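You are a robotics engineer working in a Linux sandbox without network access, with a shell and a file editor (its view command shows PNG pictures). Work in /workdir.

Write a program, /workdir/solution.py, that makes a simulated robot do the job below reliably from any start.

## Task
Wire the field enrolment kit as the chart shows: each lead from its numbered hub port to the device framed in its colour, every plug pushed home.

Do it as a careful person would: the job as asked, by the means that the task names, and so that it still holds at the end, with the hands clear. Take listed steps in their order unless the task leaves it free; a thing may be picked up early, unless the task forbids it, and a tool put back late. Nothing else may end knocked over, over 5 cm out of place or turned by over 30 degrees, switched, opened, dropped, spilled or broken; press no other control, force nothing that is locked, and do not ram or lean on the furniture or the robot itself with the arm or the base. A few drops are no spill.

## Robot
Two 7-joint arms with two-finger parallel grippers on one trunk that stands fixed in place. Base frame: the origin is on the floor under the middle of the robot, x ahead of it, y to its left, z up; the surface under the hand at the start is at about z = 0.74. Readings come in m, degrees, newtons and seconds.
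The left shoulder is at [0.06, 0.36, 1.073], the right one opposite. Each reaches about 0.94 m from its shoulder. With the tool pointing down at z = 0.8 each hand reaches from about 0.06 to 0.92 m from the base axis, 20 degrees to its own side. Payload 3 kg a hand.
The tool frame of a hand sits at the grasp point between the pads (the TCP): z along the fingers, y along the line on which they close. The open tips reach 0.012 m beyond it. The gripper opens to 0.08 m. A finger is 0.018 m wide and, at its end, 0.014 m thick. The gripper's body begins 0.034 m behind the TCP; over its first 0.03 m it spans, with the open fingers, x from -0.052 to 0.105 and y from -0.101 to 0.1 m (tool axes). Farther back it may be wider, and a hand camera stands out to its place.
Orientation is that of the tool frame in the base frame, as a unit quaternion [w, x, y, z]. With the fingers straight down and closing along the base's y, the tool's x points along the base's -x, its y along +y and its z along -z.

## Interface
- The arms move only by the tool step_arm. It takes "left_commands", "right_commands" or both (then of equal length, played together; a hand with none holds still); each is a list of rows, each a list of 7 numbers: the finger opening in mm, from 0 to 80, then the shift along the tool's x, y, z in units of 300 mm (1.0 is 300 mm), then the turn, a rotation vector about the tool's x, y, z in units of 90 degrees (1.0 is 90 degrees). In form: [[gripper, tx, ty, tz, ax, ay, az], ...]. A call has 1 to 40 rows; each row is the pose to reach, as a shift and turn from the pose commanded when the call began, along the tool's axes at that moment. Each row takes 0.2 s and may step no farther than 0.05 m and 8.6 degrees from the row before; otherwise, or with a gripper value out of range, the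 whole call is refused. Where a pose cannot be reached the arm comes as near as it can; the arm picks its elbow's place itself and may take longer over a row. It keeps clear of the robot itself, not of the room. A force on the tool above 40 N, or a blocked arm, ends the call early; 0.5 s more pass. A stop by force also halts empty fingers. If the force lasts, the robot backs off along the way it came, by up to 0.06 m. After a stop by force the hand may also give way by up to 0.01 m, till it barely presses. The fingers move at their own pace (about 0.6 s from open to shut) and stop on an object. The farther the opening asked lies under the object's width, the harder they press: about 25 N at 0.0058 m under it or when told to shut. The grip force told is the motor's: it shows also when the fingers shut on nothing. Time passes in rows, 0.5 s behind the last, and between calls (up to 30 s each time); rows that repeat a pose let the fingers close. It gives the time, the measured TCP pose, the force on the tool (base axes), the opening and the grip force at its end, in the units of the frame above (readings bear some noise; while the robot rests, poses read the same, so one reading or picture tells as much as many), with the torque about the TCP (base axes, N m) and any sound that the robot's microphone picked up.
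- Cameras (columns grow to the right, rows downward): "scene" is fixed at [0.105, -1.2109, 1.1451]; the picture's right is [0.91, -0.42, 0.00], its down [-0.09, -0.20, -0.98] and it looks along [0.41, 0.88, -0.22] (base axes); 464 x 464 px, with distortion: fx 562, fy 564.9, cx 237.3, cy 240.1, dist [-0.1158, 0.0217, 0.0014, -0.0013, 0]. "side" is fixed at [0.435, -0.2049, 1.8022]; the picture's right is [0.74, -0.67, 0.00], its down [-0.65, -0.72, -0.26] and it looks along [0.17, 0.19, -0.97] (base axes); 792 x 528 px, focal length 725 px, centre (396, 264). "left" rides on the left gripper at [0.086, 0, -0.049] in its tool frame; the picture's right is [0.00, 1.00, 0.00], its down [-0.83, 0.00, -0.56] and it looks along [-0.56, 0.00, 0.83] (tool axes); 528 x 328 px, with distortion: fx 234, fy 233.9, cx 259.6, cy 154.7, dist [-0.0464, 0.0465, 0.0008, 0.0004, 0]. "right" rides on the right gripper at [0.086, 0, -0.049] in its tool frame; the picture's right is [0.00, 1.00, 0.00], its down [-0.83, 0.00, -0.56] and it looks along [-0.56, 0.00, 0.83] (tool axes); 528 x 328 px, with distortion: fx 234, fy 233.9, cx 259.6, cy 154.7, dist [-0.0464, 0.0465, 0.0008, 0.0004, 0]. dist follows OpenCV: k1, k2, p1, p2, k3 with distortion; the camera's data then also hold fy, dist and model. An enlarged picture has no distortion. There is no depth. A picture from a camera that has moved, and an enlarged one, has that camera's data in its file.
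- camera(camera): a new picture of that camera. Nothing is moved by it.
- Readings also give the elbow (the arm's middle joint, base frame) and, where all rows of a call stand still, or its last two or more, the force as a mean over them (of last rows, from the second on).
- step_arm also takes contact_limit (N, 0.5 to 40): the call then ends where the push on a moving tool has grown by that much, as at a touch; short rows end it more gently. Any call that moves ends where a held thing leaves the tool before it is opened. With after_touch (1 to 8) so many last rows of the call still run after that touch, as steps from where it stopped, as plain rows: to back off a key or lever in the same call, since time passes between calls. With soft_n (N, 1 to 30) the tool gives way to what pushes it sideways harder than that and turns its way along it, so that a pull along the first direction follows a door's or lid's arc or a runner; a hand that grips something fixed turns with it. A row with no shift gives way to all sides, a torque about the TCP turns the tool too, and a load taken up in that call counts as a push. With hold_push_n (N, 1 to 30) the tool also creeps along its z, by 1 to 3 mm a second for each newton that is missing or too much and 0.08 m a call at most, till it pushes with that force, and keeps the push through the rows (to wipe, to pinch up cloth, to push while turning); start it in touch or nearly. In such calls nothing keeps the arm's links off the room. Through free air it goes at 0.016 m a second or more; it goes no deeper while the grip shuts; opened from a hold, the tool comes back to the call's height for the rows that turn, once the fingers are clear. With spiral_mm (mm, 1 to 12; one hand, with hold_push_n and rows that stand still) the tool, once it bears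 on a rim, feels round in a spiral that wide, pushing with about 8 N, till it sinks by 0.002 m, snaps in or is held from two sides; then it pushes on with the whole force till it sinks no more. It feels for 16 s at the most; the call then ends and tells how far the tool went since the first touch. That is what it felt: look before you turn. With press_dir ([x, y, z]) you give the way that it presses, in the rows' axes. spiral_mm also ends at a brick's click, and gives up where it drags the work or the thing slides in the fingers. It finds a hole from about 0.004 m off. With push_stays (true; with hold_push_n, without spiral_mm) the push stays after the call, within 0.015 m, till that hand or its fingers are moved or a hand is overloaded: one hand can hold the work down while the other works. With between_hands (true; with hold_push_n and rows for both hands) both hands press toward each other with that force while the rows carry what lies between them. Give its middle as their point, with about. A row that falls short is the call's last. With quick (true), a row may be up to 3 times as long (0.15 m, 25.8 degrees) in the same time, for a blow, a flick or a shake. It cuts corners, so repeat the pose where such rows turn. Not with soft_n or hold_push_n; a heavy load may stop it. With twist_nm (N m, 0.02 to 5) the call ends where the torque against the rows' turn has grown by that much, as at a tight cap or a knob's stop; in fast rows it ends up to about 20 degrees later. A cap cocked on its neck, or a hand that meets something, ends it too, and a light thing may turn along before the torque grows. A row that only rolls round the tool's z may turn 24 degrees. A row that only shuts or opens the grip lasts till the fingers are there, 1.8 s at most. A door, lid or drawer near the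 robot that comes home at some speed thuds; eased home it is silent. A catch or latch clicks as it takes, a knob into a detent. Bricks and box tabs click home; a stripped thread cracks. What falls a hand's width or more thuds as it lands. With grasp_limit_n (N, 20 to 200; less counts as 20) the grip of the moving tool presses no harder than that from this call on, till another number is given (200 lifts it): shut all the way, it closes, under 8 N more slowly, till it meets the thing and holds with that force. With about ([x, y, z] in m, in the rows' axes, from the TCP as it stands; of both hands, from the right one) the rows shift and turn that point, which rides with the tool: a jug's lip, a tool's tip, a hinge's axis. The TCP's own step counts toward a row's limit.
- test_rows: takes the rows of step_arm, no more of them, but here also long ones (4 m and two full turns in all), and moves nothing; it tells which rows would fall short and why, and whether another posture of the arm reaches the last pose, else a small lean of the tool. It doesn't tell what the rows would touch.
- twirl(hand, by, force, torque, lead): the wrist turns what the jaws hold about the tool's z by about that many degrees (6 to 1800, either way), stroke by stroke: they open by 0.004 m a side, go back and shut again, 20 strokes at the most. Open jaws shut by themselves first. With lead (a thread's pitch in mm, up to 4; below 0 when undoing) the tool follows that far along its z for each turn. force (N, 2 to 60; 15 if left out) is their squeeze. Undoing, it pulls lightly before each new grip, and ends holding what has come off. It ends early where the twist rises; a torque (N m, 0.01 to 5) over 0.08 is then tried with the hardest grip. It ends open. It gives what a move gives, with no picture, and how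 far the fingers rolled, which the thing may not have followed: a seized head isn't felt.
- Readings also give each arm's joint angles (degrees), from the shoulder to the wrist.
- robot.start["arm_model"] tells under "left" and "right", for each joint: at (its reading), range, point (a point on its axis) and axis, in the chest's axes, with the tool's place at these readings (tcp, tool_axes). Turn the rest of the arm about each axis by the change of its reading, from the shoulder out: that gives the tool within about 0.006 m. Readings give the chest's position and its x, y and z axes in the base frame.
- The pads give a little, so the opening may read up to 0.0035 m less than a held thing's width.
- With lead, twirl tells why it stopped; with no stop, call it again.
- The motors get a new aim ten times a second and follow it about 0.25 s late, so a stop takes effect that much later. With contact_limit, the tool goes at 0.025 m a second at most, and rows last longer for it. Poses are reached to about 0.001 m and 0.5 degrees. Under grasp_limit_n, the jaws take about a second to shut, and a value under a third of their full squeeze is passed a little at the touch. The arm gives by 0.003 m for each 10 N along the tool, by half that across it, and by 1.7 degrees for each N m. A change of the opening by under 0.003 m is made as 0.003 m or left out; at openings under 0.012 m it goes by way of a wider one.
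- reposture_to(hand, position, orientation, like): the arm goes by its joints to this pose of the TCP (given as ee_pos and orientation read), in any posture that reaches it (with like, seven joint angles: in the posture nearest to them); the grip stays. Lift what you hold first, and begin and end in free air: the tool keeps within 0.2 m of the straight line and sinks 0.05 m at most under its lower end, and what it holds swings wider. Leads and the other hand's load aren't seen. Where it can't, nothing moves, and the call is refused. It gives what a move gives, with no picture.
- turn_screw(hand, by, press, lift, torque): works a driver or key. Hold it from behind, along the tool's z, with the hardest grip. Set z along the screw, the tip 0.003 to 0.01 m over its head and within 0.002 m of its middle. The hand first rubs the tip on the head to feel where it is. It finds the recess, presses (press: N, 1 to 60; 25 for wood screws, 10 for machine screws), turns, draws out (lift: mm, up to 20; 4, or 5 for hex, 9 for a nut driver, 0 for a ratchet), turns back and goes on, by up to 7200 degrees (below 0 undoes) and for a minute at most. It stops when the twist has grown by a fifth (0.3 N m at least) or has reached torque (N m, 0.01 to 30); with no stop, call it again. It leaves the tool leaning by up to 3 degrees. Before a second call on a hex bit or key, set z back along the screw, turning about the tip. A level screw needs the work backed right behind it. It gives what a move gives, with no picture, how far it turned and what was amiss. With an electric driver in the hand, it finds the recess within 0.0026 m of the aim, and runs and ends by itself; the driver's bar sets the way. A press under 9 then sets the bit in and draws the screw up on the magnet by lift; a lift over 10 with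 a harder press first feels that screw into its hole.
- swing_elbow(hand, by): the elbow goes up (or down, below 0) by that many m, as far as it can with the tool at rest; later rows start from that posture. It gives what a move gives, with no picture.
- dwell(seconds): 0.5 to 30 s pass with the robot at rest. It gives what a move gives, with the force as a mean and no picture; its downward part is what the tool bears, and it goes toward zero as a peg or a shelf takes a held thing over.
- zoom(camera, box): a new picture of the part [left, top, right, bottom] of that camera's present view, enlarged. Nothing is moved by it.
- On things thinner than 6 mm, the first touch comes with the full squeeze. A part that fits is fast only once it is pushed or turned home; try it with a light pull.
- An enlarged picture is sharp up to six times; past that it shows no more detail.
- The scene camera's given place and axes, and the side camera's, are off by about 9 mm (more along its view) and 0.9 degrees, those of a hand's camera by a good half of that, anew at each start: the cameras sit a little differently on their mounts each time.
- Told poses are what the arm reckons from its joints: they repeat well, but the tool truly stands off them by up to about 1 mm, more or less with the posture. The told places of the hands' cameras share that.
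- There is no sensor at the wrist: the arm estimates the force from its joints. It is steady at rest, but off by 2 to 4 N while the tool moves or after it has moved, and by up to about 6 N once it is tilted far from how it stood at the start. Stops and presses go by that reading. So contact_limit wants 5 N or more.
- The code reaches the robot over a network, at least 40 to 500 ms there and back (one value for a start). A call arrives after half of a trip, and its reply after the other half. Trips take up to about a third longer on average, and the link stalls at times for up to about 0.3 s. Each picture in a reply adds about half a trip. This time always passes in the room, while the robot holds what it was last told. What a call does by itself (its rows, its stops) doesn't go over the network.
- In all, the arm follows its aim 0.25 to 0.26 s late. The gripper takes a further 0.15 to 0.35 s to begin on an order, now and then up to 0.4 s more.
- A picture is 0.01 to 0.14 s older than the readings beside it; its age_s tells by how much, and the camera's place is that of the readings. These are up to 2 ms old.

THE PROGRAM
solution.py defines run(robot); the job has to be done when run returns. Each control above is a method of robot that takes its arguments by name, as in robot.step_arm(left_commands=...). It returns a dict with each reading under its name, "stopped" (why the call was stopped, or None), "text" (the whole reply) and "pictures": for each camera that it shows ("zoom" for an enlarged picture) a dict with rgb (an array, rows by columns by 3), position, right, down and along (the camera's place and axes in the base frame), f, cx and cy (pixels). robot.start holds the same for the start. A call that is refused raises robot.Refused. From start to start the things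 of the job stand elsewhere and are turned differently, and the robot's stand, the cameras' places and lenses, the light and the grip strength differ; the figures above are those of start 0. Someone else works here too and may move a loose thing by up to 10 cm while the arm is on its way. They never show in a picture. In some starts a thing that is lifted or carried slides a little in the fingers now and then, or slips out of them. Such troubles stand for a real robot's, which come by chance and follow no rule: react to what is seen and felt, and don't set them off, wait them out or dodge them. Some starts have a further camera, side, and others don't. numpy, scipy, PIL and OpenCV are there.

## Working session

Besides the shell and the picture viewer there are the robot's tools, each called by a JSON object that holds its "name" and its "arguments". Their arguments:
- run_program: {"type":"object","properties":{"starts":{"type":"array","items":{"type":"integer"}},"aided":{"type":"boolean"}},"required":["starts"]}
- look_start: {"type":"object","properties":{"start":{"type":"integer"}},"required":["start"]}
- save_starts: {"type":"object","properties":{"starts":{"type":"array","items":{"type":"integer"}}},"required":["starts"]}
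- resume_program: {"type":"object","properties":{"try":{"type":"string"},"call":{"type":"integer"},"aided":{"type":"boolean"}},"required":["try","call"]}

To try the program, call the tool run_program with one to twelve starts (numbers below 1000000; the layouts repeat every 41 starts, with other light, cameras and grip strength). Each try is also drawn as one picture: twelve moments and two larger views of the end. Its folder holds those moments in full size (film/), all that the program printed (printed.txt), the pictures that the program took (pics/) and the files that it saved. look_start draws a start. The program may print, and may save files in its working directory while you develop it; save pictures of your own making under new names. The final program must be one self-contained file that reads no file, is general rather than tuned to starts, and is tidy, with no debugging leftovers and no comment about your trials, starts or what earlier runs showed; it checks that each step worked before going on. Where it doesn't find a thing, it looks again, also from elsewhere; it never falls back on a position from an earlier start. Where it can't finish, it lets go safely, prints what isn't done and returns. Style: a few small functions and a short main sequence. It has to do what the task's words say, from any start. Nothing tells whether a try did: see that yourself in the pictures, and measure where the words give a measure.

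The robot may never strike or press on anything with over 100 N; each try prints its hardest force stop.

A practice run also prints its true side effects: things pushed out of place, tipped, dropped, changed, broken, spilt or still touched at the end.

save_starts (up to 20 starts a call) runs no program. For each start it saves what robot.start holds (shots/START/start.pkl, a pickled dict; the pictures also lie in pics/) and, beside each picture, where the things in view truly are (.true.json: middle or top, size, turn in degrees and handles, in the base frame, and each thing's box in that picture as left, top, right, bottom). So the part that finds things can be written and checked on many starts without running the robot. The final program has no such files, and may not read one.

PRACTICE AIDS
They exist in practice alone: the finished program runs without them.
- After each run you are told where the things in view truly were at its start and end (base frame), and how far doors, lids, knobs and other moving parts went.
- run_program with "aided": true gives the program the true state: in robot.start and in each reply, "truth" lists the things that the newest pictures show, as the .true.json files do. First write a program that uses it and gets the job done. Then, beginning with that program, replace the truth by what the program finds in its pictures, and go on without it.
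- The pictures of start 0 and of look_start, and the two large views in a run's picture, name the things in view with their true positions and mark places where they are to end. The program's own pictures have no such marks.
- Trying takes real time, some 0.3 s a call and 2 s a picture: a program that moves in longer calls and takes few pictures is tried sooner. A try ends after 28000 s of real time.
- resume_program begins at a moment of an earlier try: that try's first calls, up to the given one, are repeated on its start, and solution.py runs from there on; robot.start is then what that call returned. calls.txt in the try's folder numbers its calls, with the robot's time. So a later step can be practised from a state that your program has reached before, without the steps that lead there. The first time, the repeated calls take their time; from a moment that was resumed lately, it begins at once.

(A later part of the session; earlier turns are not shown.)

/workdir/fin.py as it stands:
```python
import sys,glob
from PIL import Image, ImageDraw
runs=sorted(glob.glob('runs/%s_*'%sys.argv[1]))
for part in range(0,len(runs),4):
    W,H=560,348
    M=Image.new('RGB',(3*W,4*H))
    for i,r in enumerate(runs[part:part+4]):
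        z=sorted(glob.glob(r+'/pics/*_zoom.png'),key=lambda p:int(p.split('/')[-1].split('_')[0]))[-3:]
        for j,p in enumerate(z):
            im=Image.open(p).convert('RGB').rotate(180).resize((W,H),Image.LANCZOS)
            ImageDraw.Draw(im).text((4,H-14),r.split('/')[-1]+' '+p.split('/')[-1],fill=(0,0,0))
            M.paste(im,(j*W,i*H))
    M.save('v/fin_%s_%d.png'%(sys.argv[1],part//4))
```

View /workdir/v/fin_050_0.png

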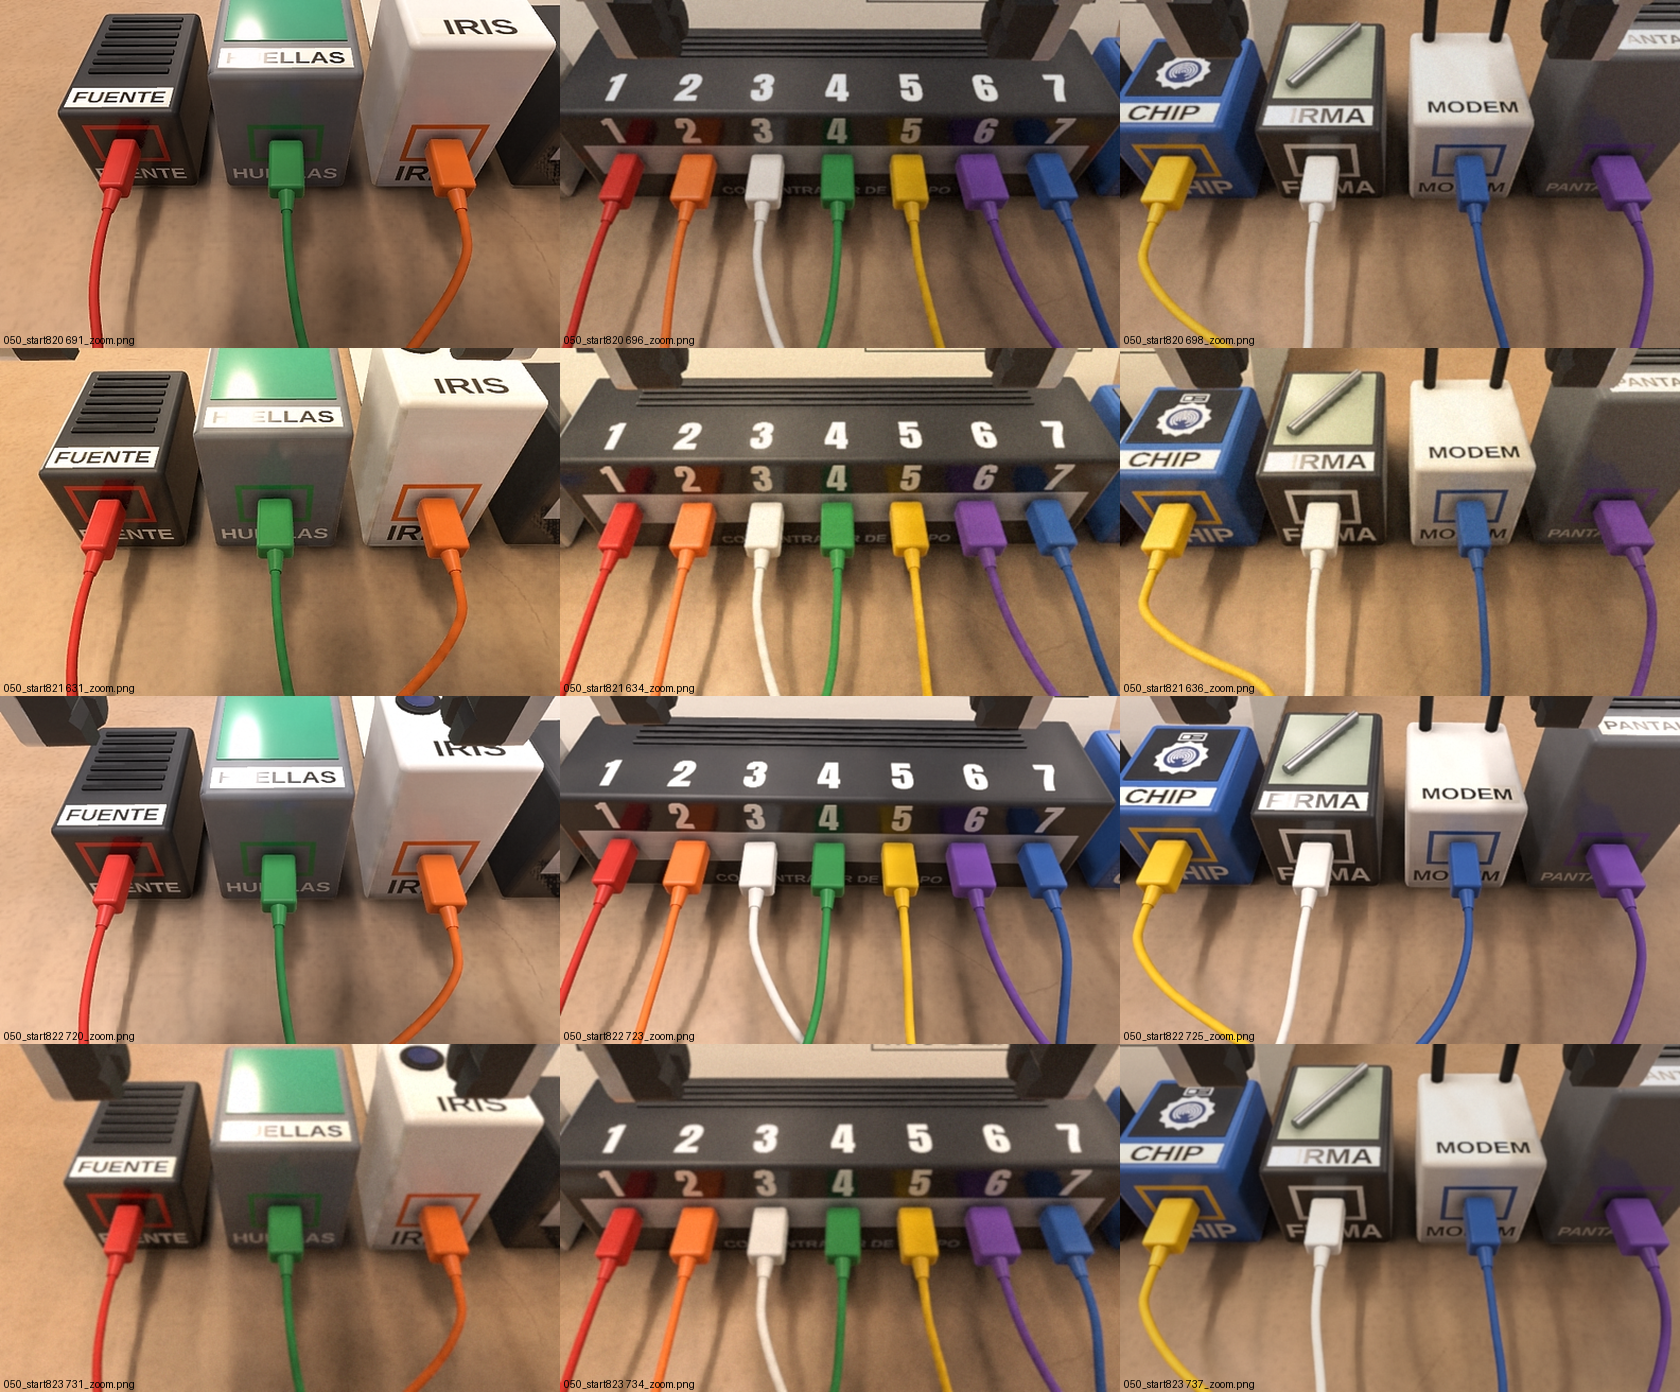

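View /workdir/v/fin_050_1.png

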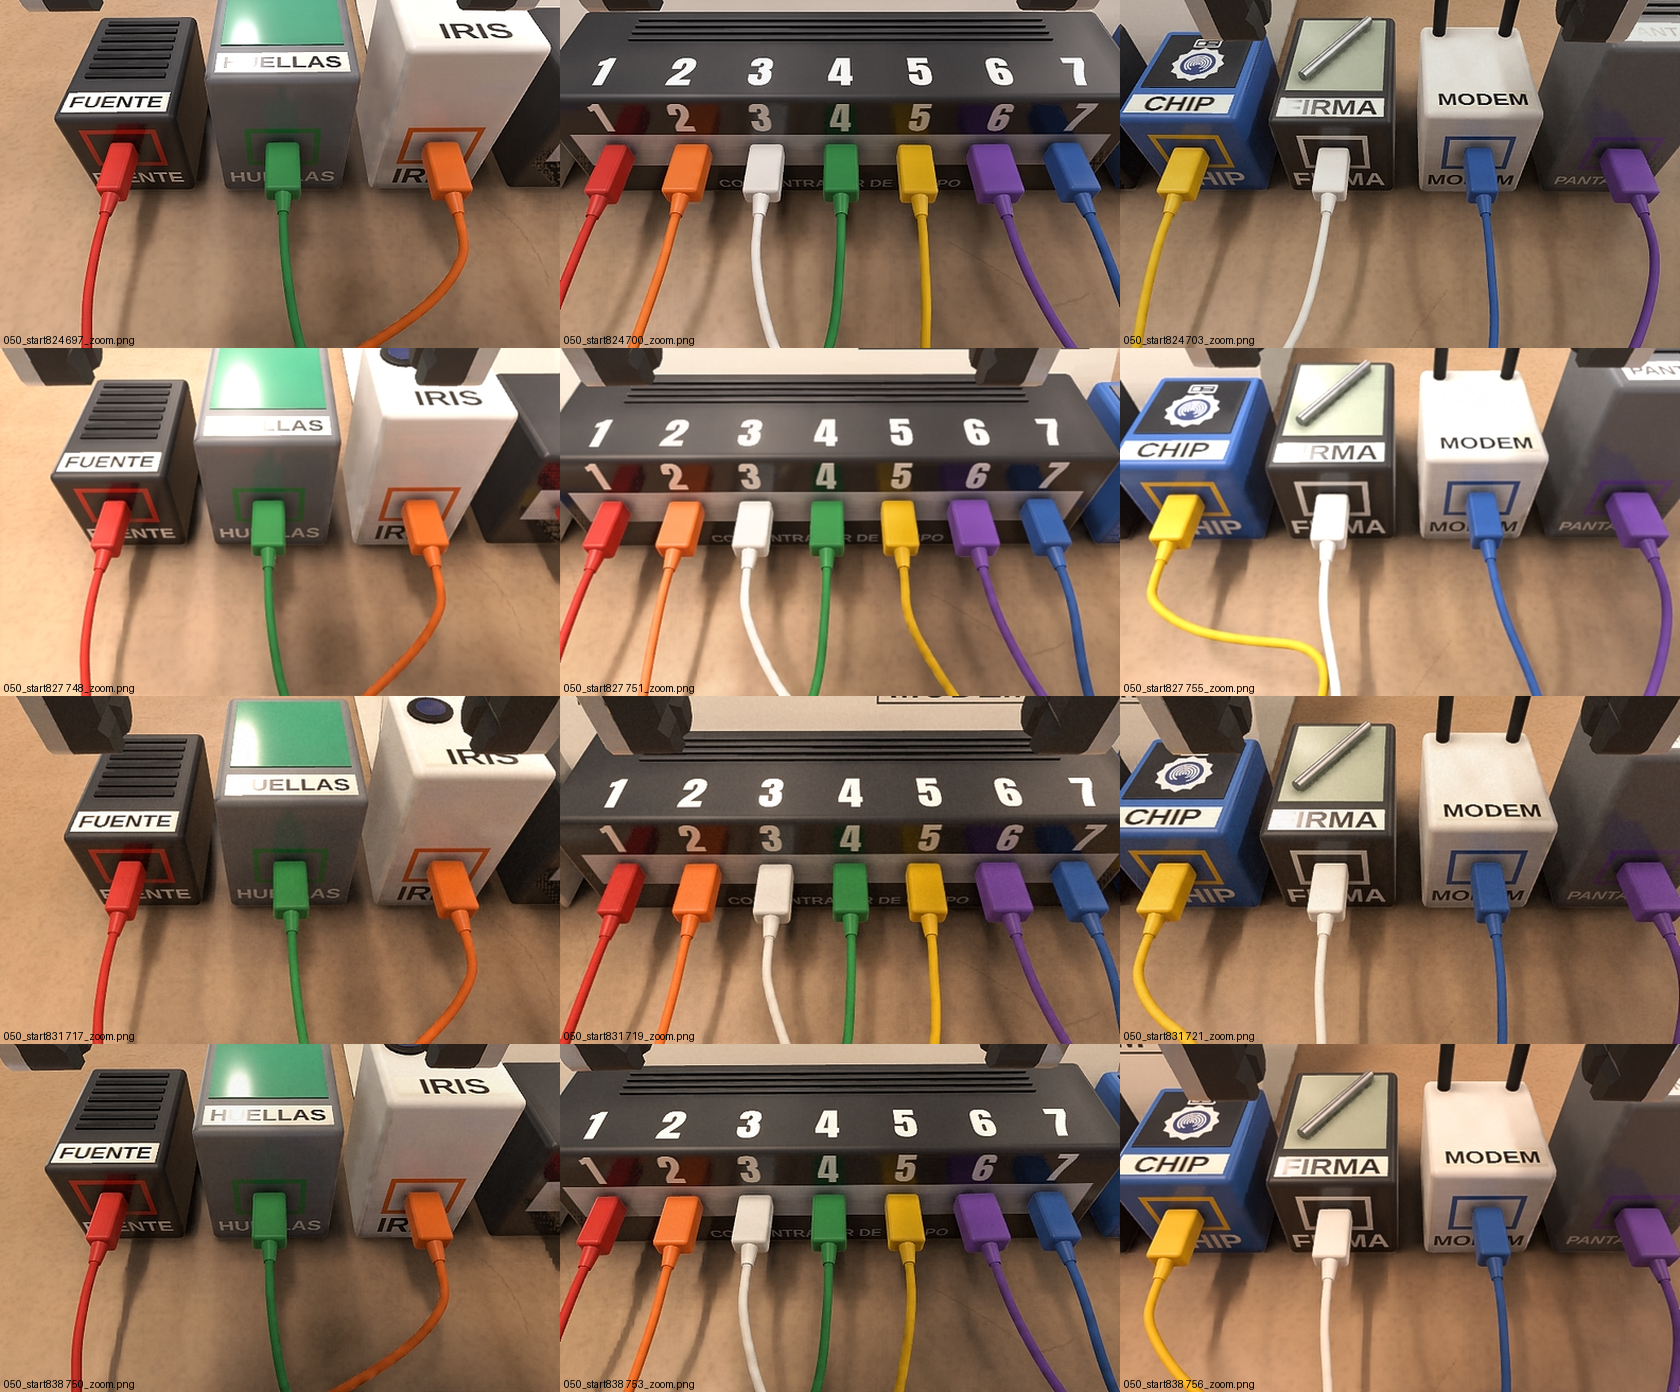

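View /workdir/v/fin_050_2.png

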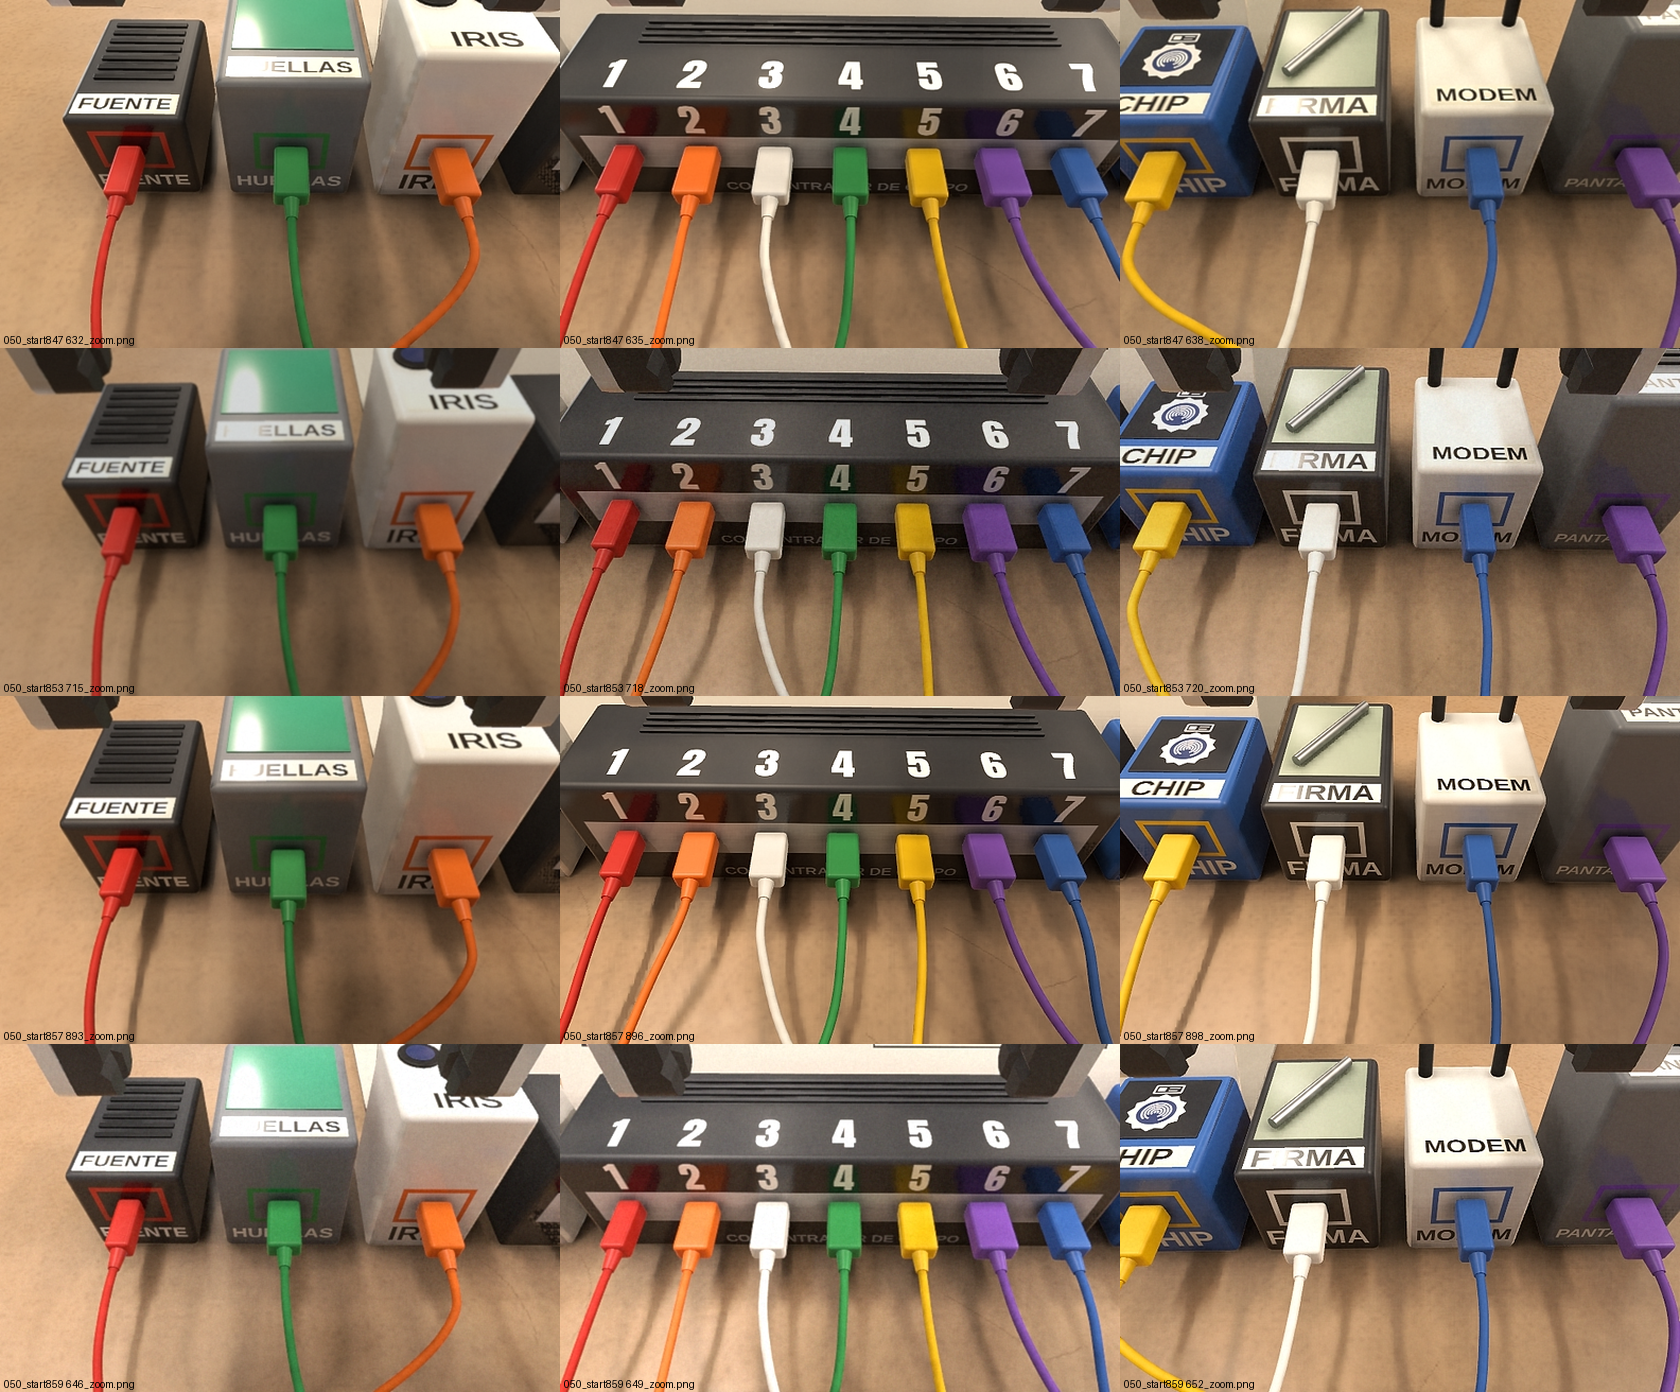

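```bash
cd /workdir && cmp solution.py solution_v12.py && head -5 runs/050_start853/calls.txt && for d in runs/050_*; do echo "$d snaps $(grep -c -i snap $d/calls.txt) thud $(grep -c -i thud $d/calls.txt) left $(grep -c -i 'left the\|slip' $d/calls.txt)"; done; ls runs/050_start853 | head
```

```text
1 4.7 s step_arm
2 7.0 s step_arm
3 7.6 s zoom
4 10.2 s step_arm
5 10.7 s zoom
runs/050_start820 snaps 0 thud 0 left 0
runs/050_start821 snaps 0 thud 0 left 0
runs/050_start822 snaps 0 thud 0 left 0
runs/050_start823 snaps 0 thud 0 left 0
runs/050_start824 snaps 0 thud 0 left 0
runs/050_start827 snaps 0 thud 0 left 0
runs/050_start831 snaps 0 thud 0 left 0
runs/050_start838 snaps 0 thud 0 left 0
runs/050_start847 snaps 0 thud 0 left 0
runs/050_start853 snaps 0 thud 0 left 0
runs/050_start857 snaps 0 thud 0 left 0
runs/050_start859 snaps 0 thud 0 left 0
calls.txt
film
film.png
pics
printed.txt
solution.py
```

{"name": "run_program", "arguments": {"starts": [825,826,828,829,830,832,833,834,835,836,837,839]}}

```text
start 825: the program ran to its end; ended at 1333 s after 637 calls; force stops 0; side effects: none; picture: runs/051_start825/film.png
truly, at the start (base frame, m): red lead middle [0.577, 0.173, 0.743]; red plug middle [0.556, 0.445, 0.746], turned 5.0 degrees; red plug middle [0.598, -0.099, 0.746], turned -176.0 degrees; green lead middle [0.55, 0.018, 0.743]; green plug middle [0.538, 0.287, 0.745], turned -7.0 degrees; green plug middle [0.547, -0.252, 0.745], turned 179.0 degrees; orange lead middle [0.726, 0.023, 0.743]; orange plug middle [0.774, 0.29, 0.746], turned -4.0 degrees; orange plug middle [0.687, -0.244, 0.745], turned -175.0 degrees; yellow lead middle [0.639, 0.115, 0.743]; yellow plug middle [0.636, 0.388, 0.745], turned 0.0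 degrees; yellow plug middle [0.641, -0.157, 0.745], turned -180.0 degrees; white lead middle [0.688, 0.102, 0.743]; white plug middle [0.679, 0.37, 0.745], turned 2.0 degrees; white plug middle [0.73, -0.162, 0.745], turned 180.0 degrees; blue lead middle [0.755, 0.173, 0.743]
truly, at the end (base frame, m): red lead middle [0.638, 0.338, 0.757]; red plug middle [0.77, 0.46, 0.78], turned -90.0 degrees; red plug middle [0.77, 0.214, 0.78], turned -90.0 degrees; green lead middle [0.642, 0.236, 0.759]; green plug middle [0.769, 0.378, 0.78], turned -90.0 degrees; green plug middle [0.769, 0.1, 0.78], turned -90.0 degrees; orange lead middle [0.648, 0.278, 0.757]; orange plug middle [0.769, 0.297, 0.78], turned -90.0 degrees; orange plug middle [0.769, 0.176, 0.78], turned -90.0 degrees; yellow lead middle [0.655, -0.061, 0.759]; yellow plug middle [0.769, 0.062, 0.78], turned -90.0 degrees; yellow plug middle [0.769, -0.097, 0.78], turned -89.0 degrees; white lead middle [0.652, -0.029, 0.759]; white plug middle [0.769, 0.138, 0.78], turned -90.0 degrees; white plug middle [0.769, -0.177, 0.78], turned -90.0 degrees; blue lead middle [0.639, -0.142, 0.755]

start 826: the program ran to its end; ended at 1489 s after 653 calls; force stops 0; side effects: none; picture: runs/051_start826/film.png
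truly, at the start (base frame, m): red lead middle [0.532, -0.102, 0.743]; red plug middle [0.544, 0.171, 0.746], turned -3.0 degrees; red plug middle [0.52, -0.374, 0.746], turned 177.0 degrees; green lead middle [0.488, 0.122, 0.747]; green plug middle [0.562, 0.378, 0.745], turned -14.0 degrees; green plug middle [0.465, -0.142, 0.745], turned 175.0 degrees; orange lead middle [0.613, 0.0, 0.743]; orange plug middle [0.613, 0.272, 0.745], turned 0.0 degrees; orange plug middle [0.613, -0.273, 0.745], turned 180.0 degrees; yellow lead middle [0.688, -0.107, 0.743]; yellow plug middle [0.714, 0.164, 0.745], turned -2.0 degrees; yellow plug middle [0.656, -0.378, 0.745], turned 174.0 degrees; white lead middle [0.688, 0.058, 0.743]; white plug middle [0.687, 0.33, 0.745], turned 2.0 degrees; white plug middle [0.695, -0.213, 0.745], turned 178.0 degrees; blue lead middle [0.645, 0.0, 0.743]
truly, at the end (base frame, m): red lead middle [0.588, 0.231, 0.758]; red plug middle [0.72, 0.36, 0.78], turned -90.0 degrees; red plug middle [0.72, 0.114, 0.779], turned -90.0 degrees; green lead middle [0.592, 0.138, 0.758]; green plug middle [0.72, 0.278, 0.78], turned -90.0 degrees; green plug middle [0.719, 0.0, 0.78], turned -90.0 degrees; orange lead middle [0.596, 0.169, 0.756]; orange plug middle [0.719, 0.197, 0.78], turned -90.0 degrees; orange plug middle [0.719, 0.076, 0.78], turned -90.0 degrees; yellow lead middle [0.599, -0.133, 0.758]; yellow plug middle [0.719, -0.038, 0.779], turned -91.0 degrees; yellow plug middle [0.719, -0.198, 0.78], turned -90.0 degrees; white lead middle [0.602, -0.121, 0.755]; white plug middle [0.719, 0.038, 0.78], turned -90.0 degrees; white plug middle [0.719, -0.277, 0.78], turned -90.0 degrees; blue lead middle [0.591, -0.232, 0.756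]

start 828: the program ran to its end; ended at 1441 s after 583 calls; force stops 0; side effects: none; picture: runs/051_start828/film.png
truly, at the start (base frame, m): red lead middle [0.456, -0.172, 0.743]; red plug middle [0.447, 0.1, 0.746], turned 2.0 degrees; red plug middle [0.465, -0.445, 0.746], turned -178.0 degrees; green lead middle [0.368, -0.079, 0.743]; green plug middle [0.376, 0.193, 0.745], turned -2.0 degrees; green plug middle [0.359, -0.351, 0.745], turned 178.0 degrees; orange lead middle [0.505, -0.012, 0.743]; orange plug middle [0.497, 0.26, 0.745], turned 2.0 degrees; orange plug middle [0.514, -0.285, 0.745], turned -178.0 degrees; yellow lead middle [0.478, -0.093, 0.743]; yellow plug middle [0.471, 0.179, 0.745], turned 2.0 degrees; yellow plug middle [0.485, -0.365, 0.745], turned -178.0 degrees; white lead middle [0.558, -0.133, 0.743]; white plug middle [0.579, 0.137, 0.745], turned -4.0 degrees; white plug middle [0.543, -0.405, 0.745], turned 176.0 degrees; blue lead middle [0.581, -0.221, 0.743]
truly, at the end (base frame, m): red lead middle [0.488, 0.138, 0.757]; red plug middle [0.62, 0.26, 0.78], turned -90.0 degrees; red plug middle [0.62, 0.014, 0.78], turned -90.0 degrees; green lead middle [0.492, 0.036, 0.76]; green plug middle [0.619, 0.178, 0.78], turned -90.0 degrees; green plug middle [0.619, -0.1, 0.78], turned -90.0 degrees; orange lead middle [0.498, 0.077, 0.758]; orange plug middle [0.619, 0.097, 0.78], turned -90.0 degrees; orange plug middle [0.619, -0.024, 0.78], turned -90.0 degrees; yellow lead middle [0.481, -0.21, 0.757]; yellow plug middle [0.619, -0.138, 0.78], turned -91.0 degrees; yellow plug middle [0.619, -0.297, 0.78], turned -90.0 degrees; white lead middle [0.498, -0.225, 0.757]; white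 plug middle [0.619, -0.062, 0.78], turned -89.0 degrees; white plug middle [0.619, -0.377, 0.78], turned -90.0 degrees; blue lead middle [0.489, -0.344, 0.755]

start 829: the program ran to its end; ended at 1505 s after 657 calls; force stops 0; side effects: none; picture: runs/051_start829/film.png
truly, at the start (base frame, m): red lead middle [0.436, -0.121, 0.743]; red plug middle [0.452, 0.151, 0.746], turned -3.0 degrees; red plug middle [0.421, -0.394, 0.746], turned 177.0 degrees; green lead middle [0.38, 0.074, 0.743]; green plug middle [0.413, 0.344, 0.745], turned -7.0 degrees; green plug middle [0.347, -0.197, 0.745], turned 173.0 degrees; orange lead middle [0.6, 0.073, 0.743]; orange plug middle [0.6, 0.345, 0.745], turned -1.0 degrees; orange plug middle [0.592, -0.199, 0.745], turned 173.0 degrees; yellow lead middle [0.491, 0.075, 0.743]; yellow plug middle [0.503, 0.347, 0.745], turned -3.0 degrees; yellow plug middle [0.479, -0.197, 0.745], turned 177.0 degrees; white lead middle [0.565, -0.085, 0.743]; white plug middle [0.566, 0.187, 0.745], turned 1.0 degrees; white plug middle [0.564, -0.357, 0.745], turned 175.0 degrees; blue lead middle [0.55, 0.12, 0.743]
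truly, at the end (base frame, m): red lead middle [0.488, 0.236, 0.758]; red plug middle [0.62, 0.36, 0.78], turned -90.0 degrees; red plug middle [0.62, 0.114, 0.78], turned -90.0 degrees; green lead middle [0.492, 0.136, 0.76]; green plug middle [0.619, 0.278, 0.78], turned -90.0 degrees; green plug middle [0.619, 0.0, 0.78], turned -90.0 degrees; orange lead middle [0.497, 0.176, 0.757]; orange plug middle [0.62, 0.197, 0.78], turned -90.0 degrees; orange plug middle [0.619, 0.076, 0.779], turned -90.0 degrees; yellow lead middle [0.482, -0.112, 0.757]; yellow plug middle [0.619, -0.038, 0.78], turned -90.0 degrees; yellow plug middle [0.619, -0.197, 0.78], turned -89.0 degrees; white lead middle [0.502, -0.132, 0.756]; white plug middle [0.619, 0.038, 0.78], turned -90.0 degrees; white plug middle [0.619, -0.277, 0.779], turned -90.0 degrees; blue lead middle [0.488, -0.231, 0.756]

start 830: the program ran to its end; ended at 1306 s after 590 calls; force stops 0; side effects: none; picture: runs/051_start830/film.png
truly, at the start (base frame, m): red lead middle [0.499, 0.05, 0.743]; red plug middle [0.499, 0.323, 0.746], turned 0.0 degrees; red plug middle [0.499, -0.223, 0.746], turned 180.0 degrees; green lead middle [0.449, 0.155, 0.743]; green plug middle [0.486, 0.425, 0.745], turned -8.0 degrees; green plug middle [0.413, -0.115, 0.745], turned 172.0 degrees; orange lead middle [0.593, 0.133, 0.743]; orange plug middle [0.634, 0.402, 0.745], turned -8.0 degrees; orange plug middle [0.549, -0.136, 0.745], turned 170.0 degrees; yellow lead middle [0.531, 0.05, 0.743]; yellow plug middle [0.531, 0.322, 0.745], turned 0.0 degrees; yellow plug middle [0.531, -0.223, 0.745], turned 180.0 degrees; white lead middle [0.664, 0.015, 0.743]; white plug middle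 [0.668, 0.288, 0.745], turned -1.0 degrees; white plug middle [0.659, -0.257, 0.745], turned 179.0 degrees; blue lead middle [0.583, -0.027, 0.744]
truly, at the end (base frame, m): red lead middle [0.538, 0.289, 0.757]; red plug middle [0.669, 0.41, 0.78], turned -90.0 degrees; red plug middle [0.67, 0.164, 0.779], turned -90.0 degrees; green lead middle [0.542, 0.187, 0.759]; green plug middle [0.669, 0.328, 0.779], turned -90.0 degrees; green plug middle [0.669, 0.05, 0.78], turned -90.0 degrees; orange lead middle [0.55, 0.233, 0.757]; orange plug middle [0.669, 0.247, 0.78], turned -90.0 degrees; orange plug middle [0.67, 0.126, 0.78], turned -90.0 degrees; yellow lead middle [0.55, -0.105, 0.759]; yellow plug middle [0.669, 0.012, 0.78], turned -90.0 degrees; yellow plug middle [0.669, -0.147, 0.78], turned -89.0 degrees; white lead middle [0.553, -0.083, 0.757]; white plug middle [0.669, 0.088, 0.78], turned -90.0 degrees; white plug middle [0.669, -0.227, 0.78], turned -90.0 degrees; blue lead middle [0.55, -0.158, 0.757]

start 832: the program ran to its end; ended at 1194 s after 566 calls; force stops 0; side effects: none; picture: runs/051_start832/film.png
truly, at the start (base frame, m): red lead middle [0.579, 0.115, 0.743]; red plug middle [0.562, 0.387, 0.746], turned 3.0 degrees; red plug middle [0.595, -0.157, 0.746], turned -177.0 degrees; green lead middle [0.533, -0.07, 0.743]; green plug middle [0.498, 0.2, 0.745], turned 7.0 degrees; green plug middle [0.568, -0.341, 0.745], turned -173.0 degrees; orange lead middle [0.67, 0.081, 0.743]; orange plug middle [0.69, 0.352, 0.745], turned -14.0 degrees; orange plug middle [0.655, -0.191, 0.745], turned 176.0 degrees; yellow lead middle [0.612, 0.037, 0.743]; yellow plug middle [0.603, 0.309, 0.745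], turned 2.0 degrees; yellow plug middle [0.62, -0.236, 0.745], turned -178.0 degrees; white lead middle [0.71, -0.089, 0.743]; white plug middle [0.716, 0.184, 0.745], turned -2.0 degrees; white plug middle [0.701, -0.361, 0.745], turned 174.0 degrees; blue lead middle [0.695, 0.0, 0.743]
truly, at the end (base frame, m): red lead middle [0.638, 0.238, 0.758]; red plug middle [0.77, 0.36, 0.78], turned -90.0 degrees; red plug middle [0.77, 0.114, 0.78], turned -90.0 degrees; green lead middle [0.642, 0.136, 0.759]; green plug middle [0.769, 0.278, 0.78], turned -90.0 degrees; green plug middle [0.769, 0.0, 0.78], turned -90.0 degrees; orange lead middle [0.647, 0.178, 0.757]; orange plug middle [0.769, 0.197, 0.78], turned -90.0 degrees; orange plug middle [0.769, 0.076, 0.78], turned -90.0 degrees; yellow lead middle [0.658, -0.154, 0.758]; yellow plug middle [0.769, -0.038, 0.78], turned -90.0 degrees; yellow plug middle [0.769, -0.197, 0.78], turned -90.0 degrees; white lead middle [0.655, -0.128, 0.756]; white plug middle [0.769, 0.038, 0.78], turned -90.0 degrees; white plug middle [0.769, -0.277, 0.78], turned -90.0 degrees; blue lead middle [0.64, -0.228, 0.755]

start 833: the program ran to its end; ended at 1306 s after 583 calls; force stops 0; side effects: none; picture: runs/051_start833/film.png
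truly, at the start (base frame, m): red lead middle [0.484, -0.028, 0.743]; red plug middle [0.478, 0.245, 0.746], turned 1.0 degrees; red plug middle [0.49, -0.301, 0.746], turned -179.0 degrees; green lead middle [0.402, 0.009, 0.743]; green plug middle [0.416, 0.281, 0.745], turned -3.0 degrees; green plug middle [0.389, -0.263, 0.745], turned 177.0 degrees; orange lead middle [0.607, 0.136, 0.744]; orange plug middle [0.551, 0.402, 0.745], turned 11.0 degrees; orange plug middle [0.643, -0.133, 0.745], turned -176.0 degrees; yellow lead middle [0.557, -0.048, 0.743]; yellow plug middle [0.538, 0.223, 0.745], turned 4.0 degrees; yellow plug middle [0.576, -0.32, 0.745], turned -176.0 degrees; white lead middle [0.66, 0.023, 0.743]; white plug middle [0.659, 0.296, 0.745], turned 0.0 degrees; white plug middle [0.66, -0.249, 0.745], turned 179.0 degrees; blue lead middle [0.587, 0.042, 0.743]
truly, at the end (base frame, m): red lead middle [0.537, 0.288, 0.757]; red plug middle [0.669, 0.41, 0.78], turned -90.0 degrees; red plug middle [0.67, 0.164, 0.78], turned -90.0 degrees; green lead middle [0.542, 0.186, 0.759]; green plug middle [0.669, 0.328, 0.78], turned -90.0 degrees; green plug middle [0.669, 0.05, 0.78], turned -90.0 degrees; orange lead middle [0.547, 0.224, 0.757]; orange plug middle [0.669, 0.247, 0.78], turned -92.0 degrees; orange plug middle [0.669, 0.126, 0.78], turned -90.0 degrees; yellow lead middle [0.564, -0.122, 0.76]; yellow plug middle [0.669, 0.012, 0.78], turned -90.0 degrees; yellow plug middle [0.669, -0.147, 0.78], turned -89.0 degrees; white lead middle [0.557, -0.088, 0.757]; white plug middle [0.669, 0.088, 0.78], turned -90.0 degrees; white plug middle [0.669, -0.227, 0.78], turned -90.0 degrees; blue lead middle [0.553, -0.163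, 0.757]

start 834: the program ran to its end; ended at 1290 s after 592 calls; force stops 0; side effects: none; picture: runs/051_start834/film.png
truly, at the start (base frame, m): red lead middle [0.549, -0.05, 0.743]; red plug middle [0.549, 0.223, 0.746], turned 0.0 degrees; red plug middle [0.549, -0.323, 0.746], turned 180.0 degrees; green lead middle [0.47, -0.096, 0.743]; green plug middle [0.467, 0.176, 0.745], turned 1.0 degrees; green plug middle [0.474, -0.369, 0.745], turned -179.0 degrees; orange lead middle [0.623, -0.043, 0.743]; orange plug middle [0.614, 0.229, 0.745], turned 4.0 degrees; orange plug middle [0.626, -0.316, 0.745], turned -179.0 degrees; yellow lead middle [0.645, -0.139, 0.745]; yellow plug middle [0.717, 0.117, 0.746], turned -19.0 degrees; yellow plug middle [0.631, -0.406, 0.745], turned 170.0 degrees; white lead middle [0.685, -0.052, 0.743]; white plug middle [0.692, 0.22, 0.745], turned -7.0 degrees; white plug middle [0.682, -0.324, 0.745], turned 180.0 degrees; blue lead middle [0.656, 0.048, 0.743]
truly, at the end (base frame, m): red lead middle [0.587, 0.188, 0.757]; red plug middle [0.72, 0.31, 0.78], turned -90.0 degrees; red plug middle [0.719, 0.064, 0.78], turned -90.0 degrees; green lead middle [0.592, 0.086, 0.759]; green plug middle [0.72, 0.228, 0.78], turned -90.0 degrees; green plug middle [0.719, -0.05, 0.78], turned -90.0 degrees; orange lead middle [0.597, 0.127, 0.757]; orange plug middle [0.719, 0.147, 0.78], turned -90.0 degrees; orange plug middle [0.719, 0.026, 0.78], turned -90.0 degrees; yellow lead middle [0.613, -0.229, 0.76]; yellow plug middle [0.719, -0.088, 0.78], turned -91.0 degrees; yellow plug middle [0.719, -0.247, 0.78], turned -90.0 degrees; white lead middle [0.606, -0.184, 0.756];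 white plug middle [0.719, -0.012, 0.78], turned -90.0 degrees; white plug middle [0.719, -0.328, 0.78], turned -89.0 degrees; blue lead middle [0.612, -0.28, 0.758]

start 835: the program ran to its end; ended at 1896 s after 864 calls; force stops 0; side effects: none; picture: runs/051_start835/film.png
truly, at the start (base frame, m): red lead middle [0.562, -0.052, 0.743]; red plug middle [0.603, 0.216, 0.746], turned -1.0 degrees; red plug middle [0.527, -0.321, 0.746], turned 173.0 degrees; green lead middle [0.385, 0.122, 0.743]; green plug middle [0.383, 0.394, 0.745], turned 0.0 degrees; green plug middle [0.387, -0.151, 0.745], turned -180.0 degrees; orange lead middle [0.531, 0.087, 0.743]; orange plug middle [0.541, 0.359, 0.745], turned -2.0 degrees; orange plug middle [0.52, -0.186, 0.745], turned 178.0 degrees; yellow lead middle [0.456, -0.052, 0.743]; yellow plug middle [0.466, 0.221, 0.745], turned -3.0 degrees; yellow plug middle [0.441, -0.323, 0.745], turned 169.0 degrees; white lead middle [0.599, 0.013, 0.743]; white plug middle [0.617, 0.284, 0.745], turned -3.0 degrees; white plug middle [0.579, -0.259, 0.746], turned 175.0 degrees; blue lead middle [0.565, -0.089, 0.745]
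truly, at the end (base frame, m): red lead middle [0.49, 0.296, 0.756]; red plug middle [0.62, 0.41, 0.78], turned -90.0 degrees; red plug middle [0.62, 0.164, 0.78], turned -90.0 degrees; green lead middle [0.492, 0.187, 0.76]; green plug middle [0.619, 0.328, 0.78], turned -90.0 degrees; green plug middle [0.619, 0.05, 0.78], turned -90.0 degrees; orange lead middle [0.483, 0.194, 0.757]; orange plug middle [0.62, 0.247, 0.78], turned -90.0 degrees; orange plug middle [0.619, 0.126, 0.78], turned -90.0 degrees; yellow lead middle [0.489, -0.092, 0.759]; yellow plug middle [0.619, 0.012, 0.78], turned -90.0 degrees; yellow plug middle [0.619, -0.147, 0.78], turned -90.0 degrees; white lead middle [0.5, -0.069, 0.757]; white plug middle [0.619, 0.088, 0.78], turned -90.0 degrees; white plug middle [0.619, -0.227, 0.781], turned -91.0 degrees; blue lead middle [0.488, -0.188, 0.756]

start 836: the program ran to its end; ended at 1407 s after 592 calls; force stops 0; side effects: none; picture: runs/051_start836/film.png
truly, at the start (base frame, m): red lead middle [0.604, 0.059, 0.743]; red plug middle [0.614, 0.332, 0.746], turned -2.0 degrees; red plug middle [0.594, -0.213, 0.746], turned 178.0 degrees; green lead middle [0.48, -0.172, 0.743]; green plug middle [0.496, 0.1, 0.746], turned -4.0 degrees; green plug middle [0.465, -0.444, 0.745], turned 177.0 degrees; orange lead middle [0.626, -0.09, 0.743]; orange plug middle [0.619, 0.183, 0.745], turned 2.0 degrees; orange plug middle [0.633, -0.362, 0.745], turned -179.0 degrees; yellow lead middle [0.565, -0.069, 0.743]; yellow plug middle [0.571, 0.203, 0.745], turned -1.0 degrees; yellow plug middle [0.558, -0.342, 0.745], turned 179.0 degrees; white lead middle [0.689, -0.132, 0.743]; white plug middle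 [0.677, 0.14, 0.745], turned 2.0 degrees; white plug middle [0.7, -0.404, 0.745], turned -178.0 degrees; blue lead middle [0.708, 0.044, 0.743]
truly, at the end (base frame, m): red lead middle [0.588, 0.19, 0.757]; red plug middle [0.72, 0.31, 0.78], turned -90.0 degrees; red plug middle [0.72, 0.064, 0.78], turned -90.0 degrees; green lead middle [0.592, 0.086, 0.76]; green plug middle [0.719, 0.228, 0.78], turned -90.0 degrees; green plug middle [0.719, -0.05, 0.78], turned -90.0 degrees; orange lead middle [0.598, 0.13, 0.757]; orange plug middle [0.719, 0.147, 0.78], turned -90.0 degrees; orange plug middle [0.719, 0.026, 0.78], turned -90.0 degrees; yellow lead middle [0.603, -0.203, 0.757]; yellow plug middle [0.719, -0.088, 0.78], turned -90.0 degrees; yellow plug middle [0.719, -0.247, 0.78], turned -90.0 degrees; white lead middle [0.6, -0.176, 0.759]; white plug middle [0.719, -0.012, 0.78], turned -90.0 degrees; white plug middle [0.719, -0.327, 0.78], turned -90.0 degrees; blue lead middle [0.59, -0.295, 0.755]

start 837: the program ran to its end; ended at 1423 s after 681 calls; force stops 0; side effects: none; picture: runs/051_start837/film.png
truly, at the start (base frame, m): red lead middle [0.599, -0.05, 0.743]; red plug middle [0.599, 0.223, 0.746], turned 0.0 degrees; red plug middle [0.599, -0.323, 0.746], turned 180.0 degrees; green lead middle [0.525, 0.03, 0.743]; green plug middle [0.554, 0.301, 0.745], turned -6.0 degrees; green plug middle [0.496, -0.241, 0.745], turned 174.0 degrees; orange lead middle [0.69, -0.149, 0.743]; orange plug middle [0.671, 0.122, 0.745], turned 4.0 degrees; orange plug middle [0.71, -0.42, 0.745], turned 179.0 degrees; yellow lead middle [0.725, -0.148, 0.744]; yellow plug middle [0.761, 0.119, 0.745],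 turned -8.0 degrees; yellow plug middle [0.666, -0.409, 0.745], turned 177.0 degrees; white lead middle [0.735, -0.039, 0.743]; white plug middle [0.741, 0.233, 0.745], turned -2.0 degrees; white plug middle [0.735, -0.312, 0.745], turned 179.0 degrees; blue lead middle [0.697, -0.051, 0.744]
truly, at the end (base frame, m): red lead middle [0.637, 0.188, 0.757]; red plug middle [0.769, 0.31, 0.78], turned -90.0 degrees; red plug middle [0.769, 0.064, 0.779], turned -90.0 degrees; green lead middle [0.641, 0.089, 0.76]; green plug middle [0.77, 0.228, 0.78], turned -90.0 degrees; green plug middle [0.768, -0.049, 0.78], turned -93.0 degrees; orange lead middle [0.647, 0.124, 0.757]; orange plug middle [0.77, 0.147, 0.78], turned -90.0 degrees; orange plug middle [0.769, 0.025, 0.78], turned -90.0 degrees; yellow lead middle [0.652, -0.209, 0.758]; yellow plug middle [0.769, -0.088, 0.779], turned -90.0 degrees; yellow plug middle [0.769, -0.248, 0.78], turned -89.0 degrees; white lead middle [0.656, -0.194, 0.756]; white plug middle [0.769, -0.013, 0.78], turned -87.0 degrees; white plug middle [0.768, -0.328, 0.781], turned -88.0 degrees; blue lead middle [0.648, -0.251, 0.756]

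start 839: the program ran to its end; ended at 1672 s after 731 calls; force stops 0; side effects: none; picture: runs/051_start839/film.png
truly, at the start (base frame, m): red lead middle [0.382, 0.178, 0.743]; red plug middle [0.355, 0.448, 0.746], turned 4.0 degrees; red plug middle [0.393, -0.094, 0.746], turned -176.0 degrees; green lead middle [0.327, 0.13, 0.743]; green plug middle [0.322, 0.403, 0.745], turned 1.0 degrees; green plug middle [0.332, -0.142, 0.745], turned -179.0 degrees; orange lead middle [0.526, 0.211, 0.743]; orange plug middle [0.503, 0.482, 0.745], turned 5.0 degrees; orange plug middle [0.548, -0.061, 0.745], turned -173.0 degrees; yellow lead middle [0.43, 0.163, 0.743]; yellow plug middle [0.42, 0.435, 0.745], turned 2.0 degrees; yellow plug middle [0.439, -0.109, 0.745], turned -178.0 degrees; white lead middle [0.554, 0.104, 0.743]; white plug middle [0.535, 0.376, 0.745], turned 4.0 degrees; white plug middle [0.57, -0.168, 0.745], turned 180.0 degrees; blue lead middle [0.51, -0.004, 0.743]
truly, at the end (base frame, m): red lead middle [0.438, 0.339, 0.758]; red plug middle [0.57, 0.46, 0.78], turned -90.0 degrees; red plug middle [0.57, 0.214, 0.78], turned -90.0 degrees; green lead middle [0.441, 0.237, 0.759]; green plug middle [0.569, 0.378, 0.78], turned -90.0 degrees; green plug middle [0.569, 0.1, 0.78], turned -92.0 degrees; orange lead middle [0.449, 0.279, 0.757]; orange plug middle [0.569, 0.297, 0.78], turned -90.0 degrees; orange plug middle [0.569, 0.176, 0.78], turned -90.0 degrees; yellow lead middle [0.472, -0.082, 0.758]; yellow plug middle [0.569, 0.063, 0.78], turned -92.0 degrees; yellow plug middle [0.568, -0.098, 0.78], turned -86.0 degrees; white lead middle [0.45, -0.016, 0.756]; white plug middle [0.569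, 0.138, 0.78], turned -90.0 degrees; white plug middle [0.569, -0.177, 0.78], turned -90.0 degrees; blue lead middle [0.456, -0.158, 0.756]
```

```bash
cd /workdir; for d in runs/051_*; do echo "$d: $(cat $d/printed.txt | head -5)"; done; python3 fin.py 051
```

```text
runs/051_start825: 
runs/051_start826: 
runs/051_start828: 
runs/051_start829: 
runs/051_start830: 
runs/051_start832: 
runs/051_start833: 
runs/051_start834: 
runs/051_start835: 
runs/051_start836: 
runs/051_start837: 
runs/051_start839: 
```

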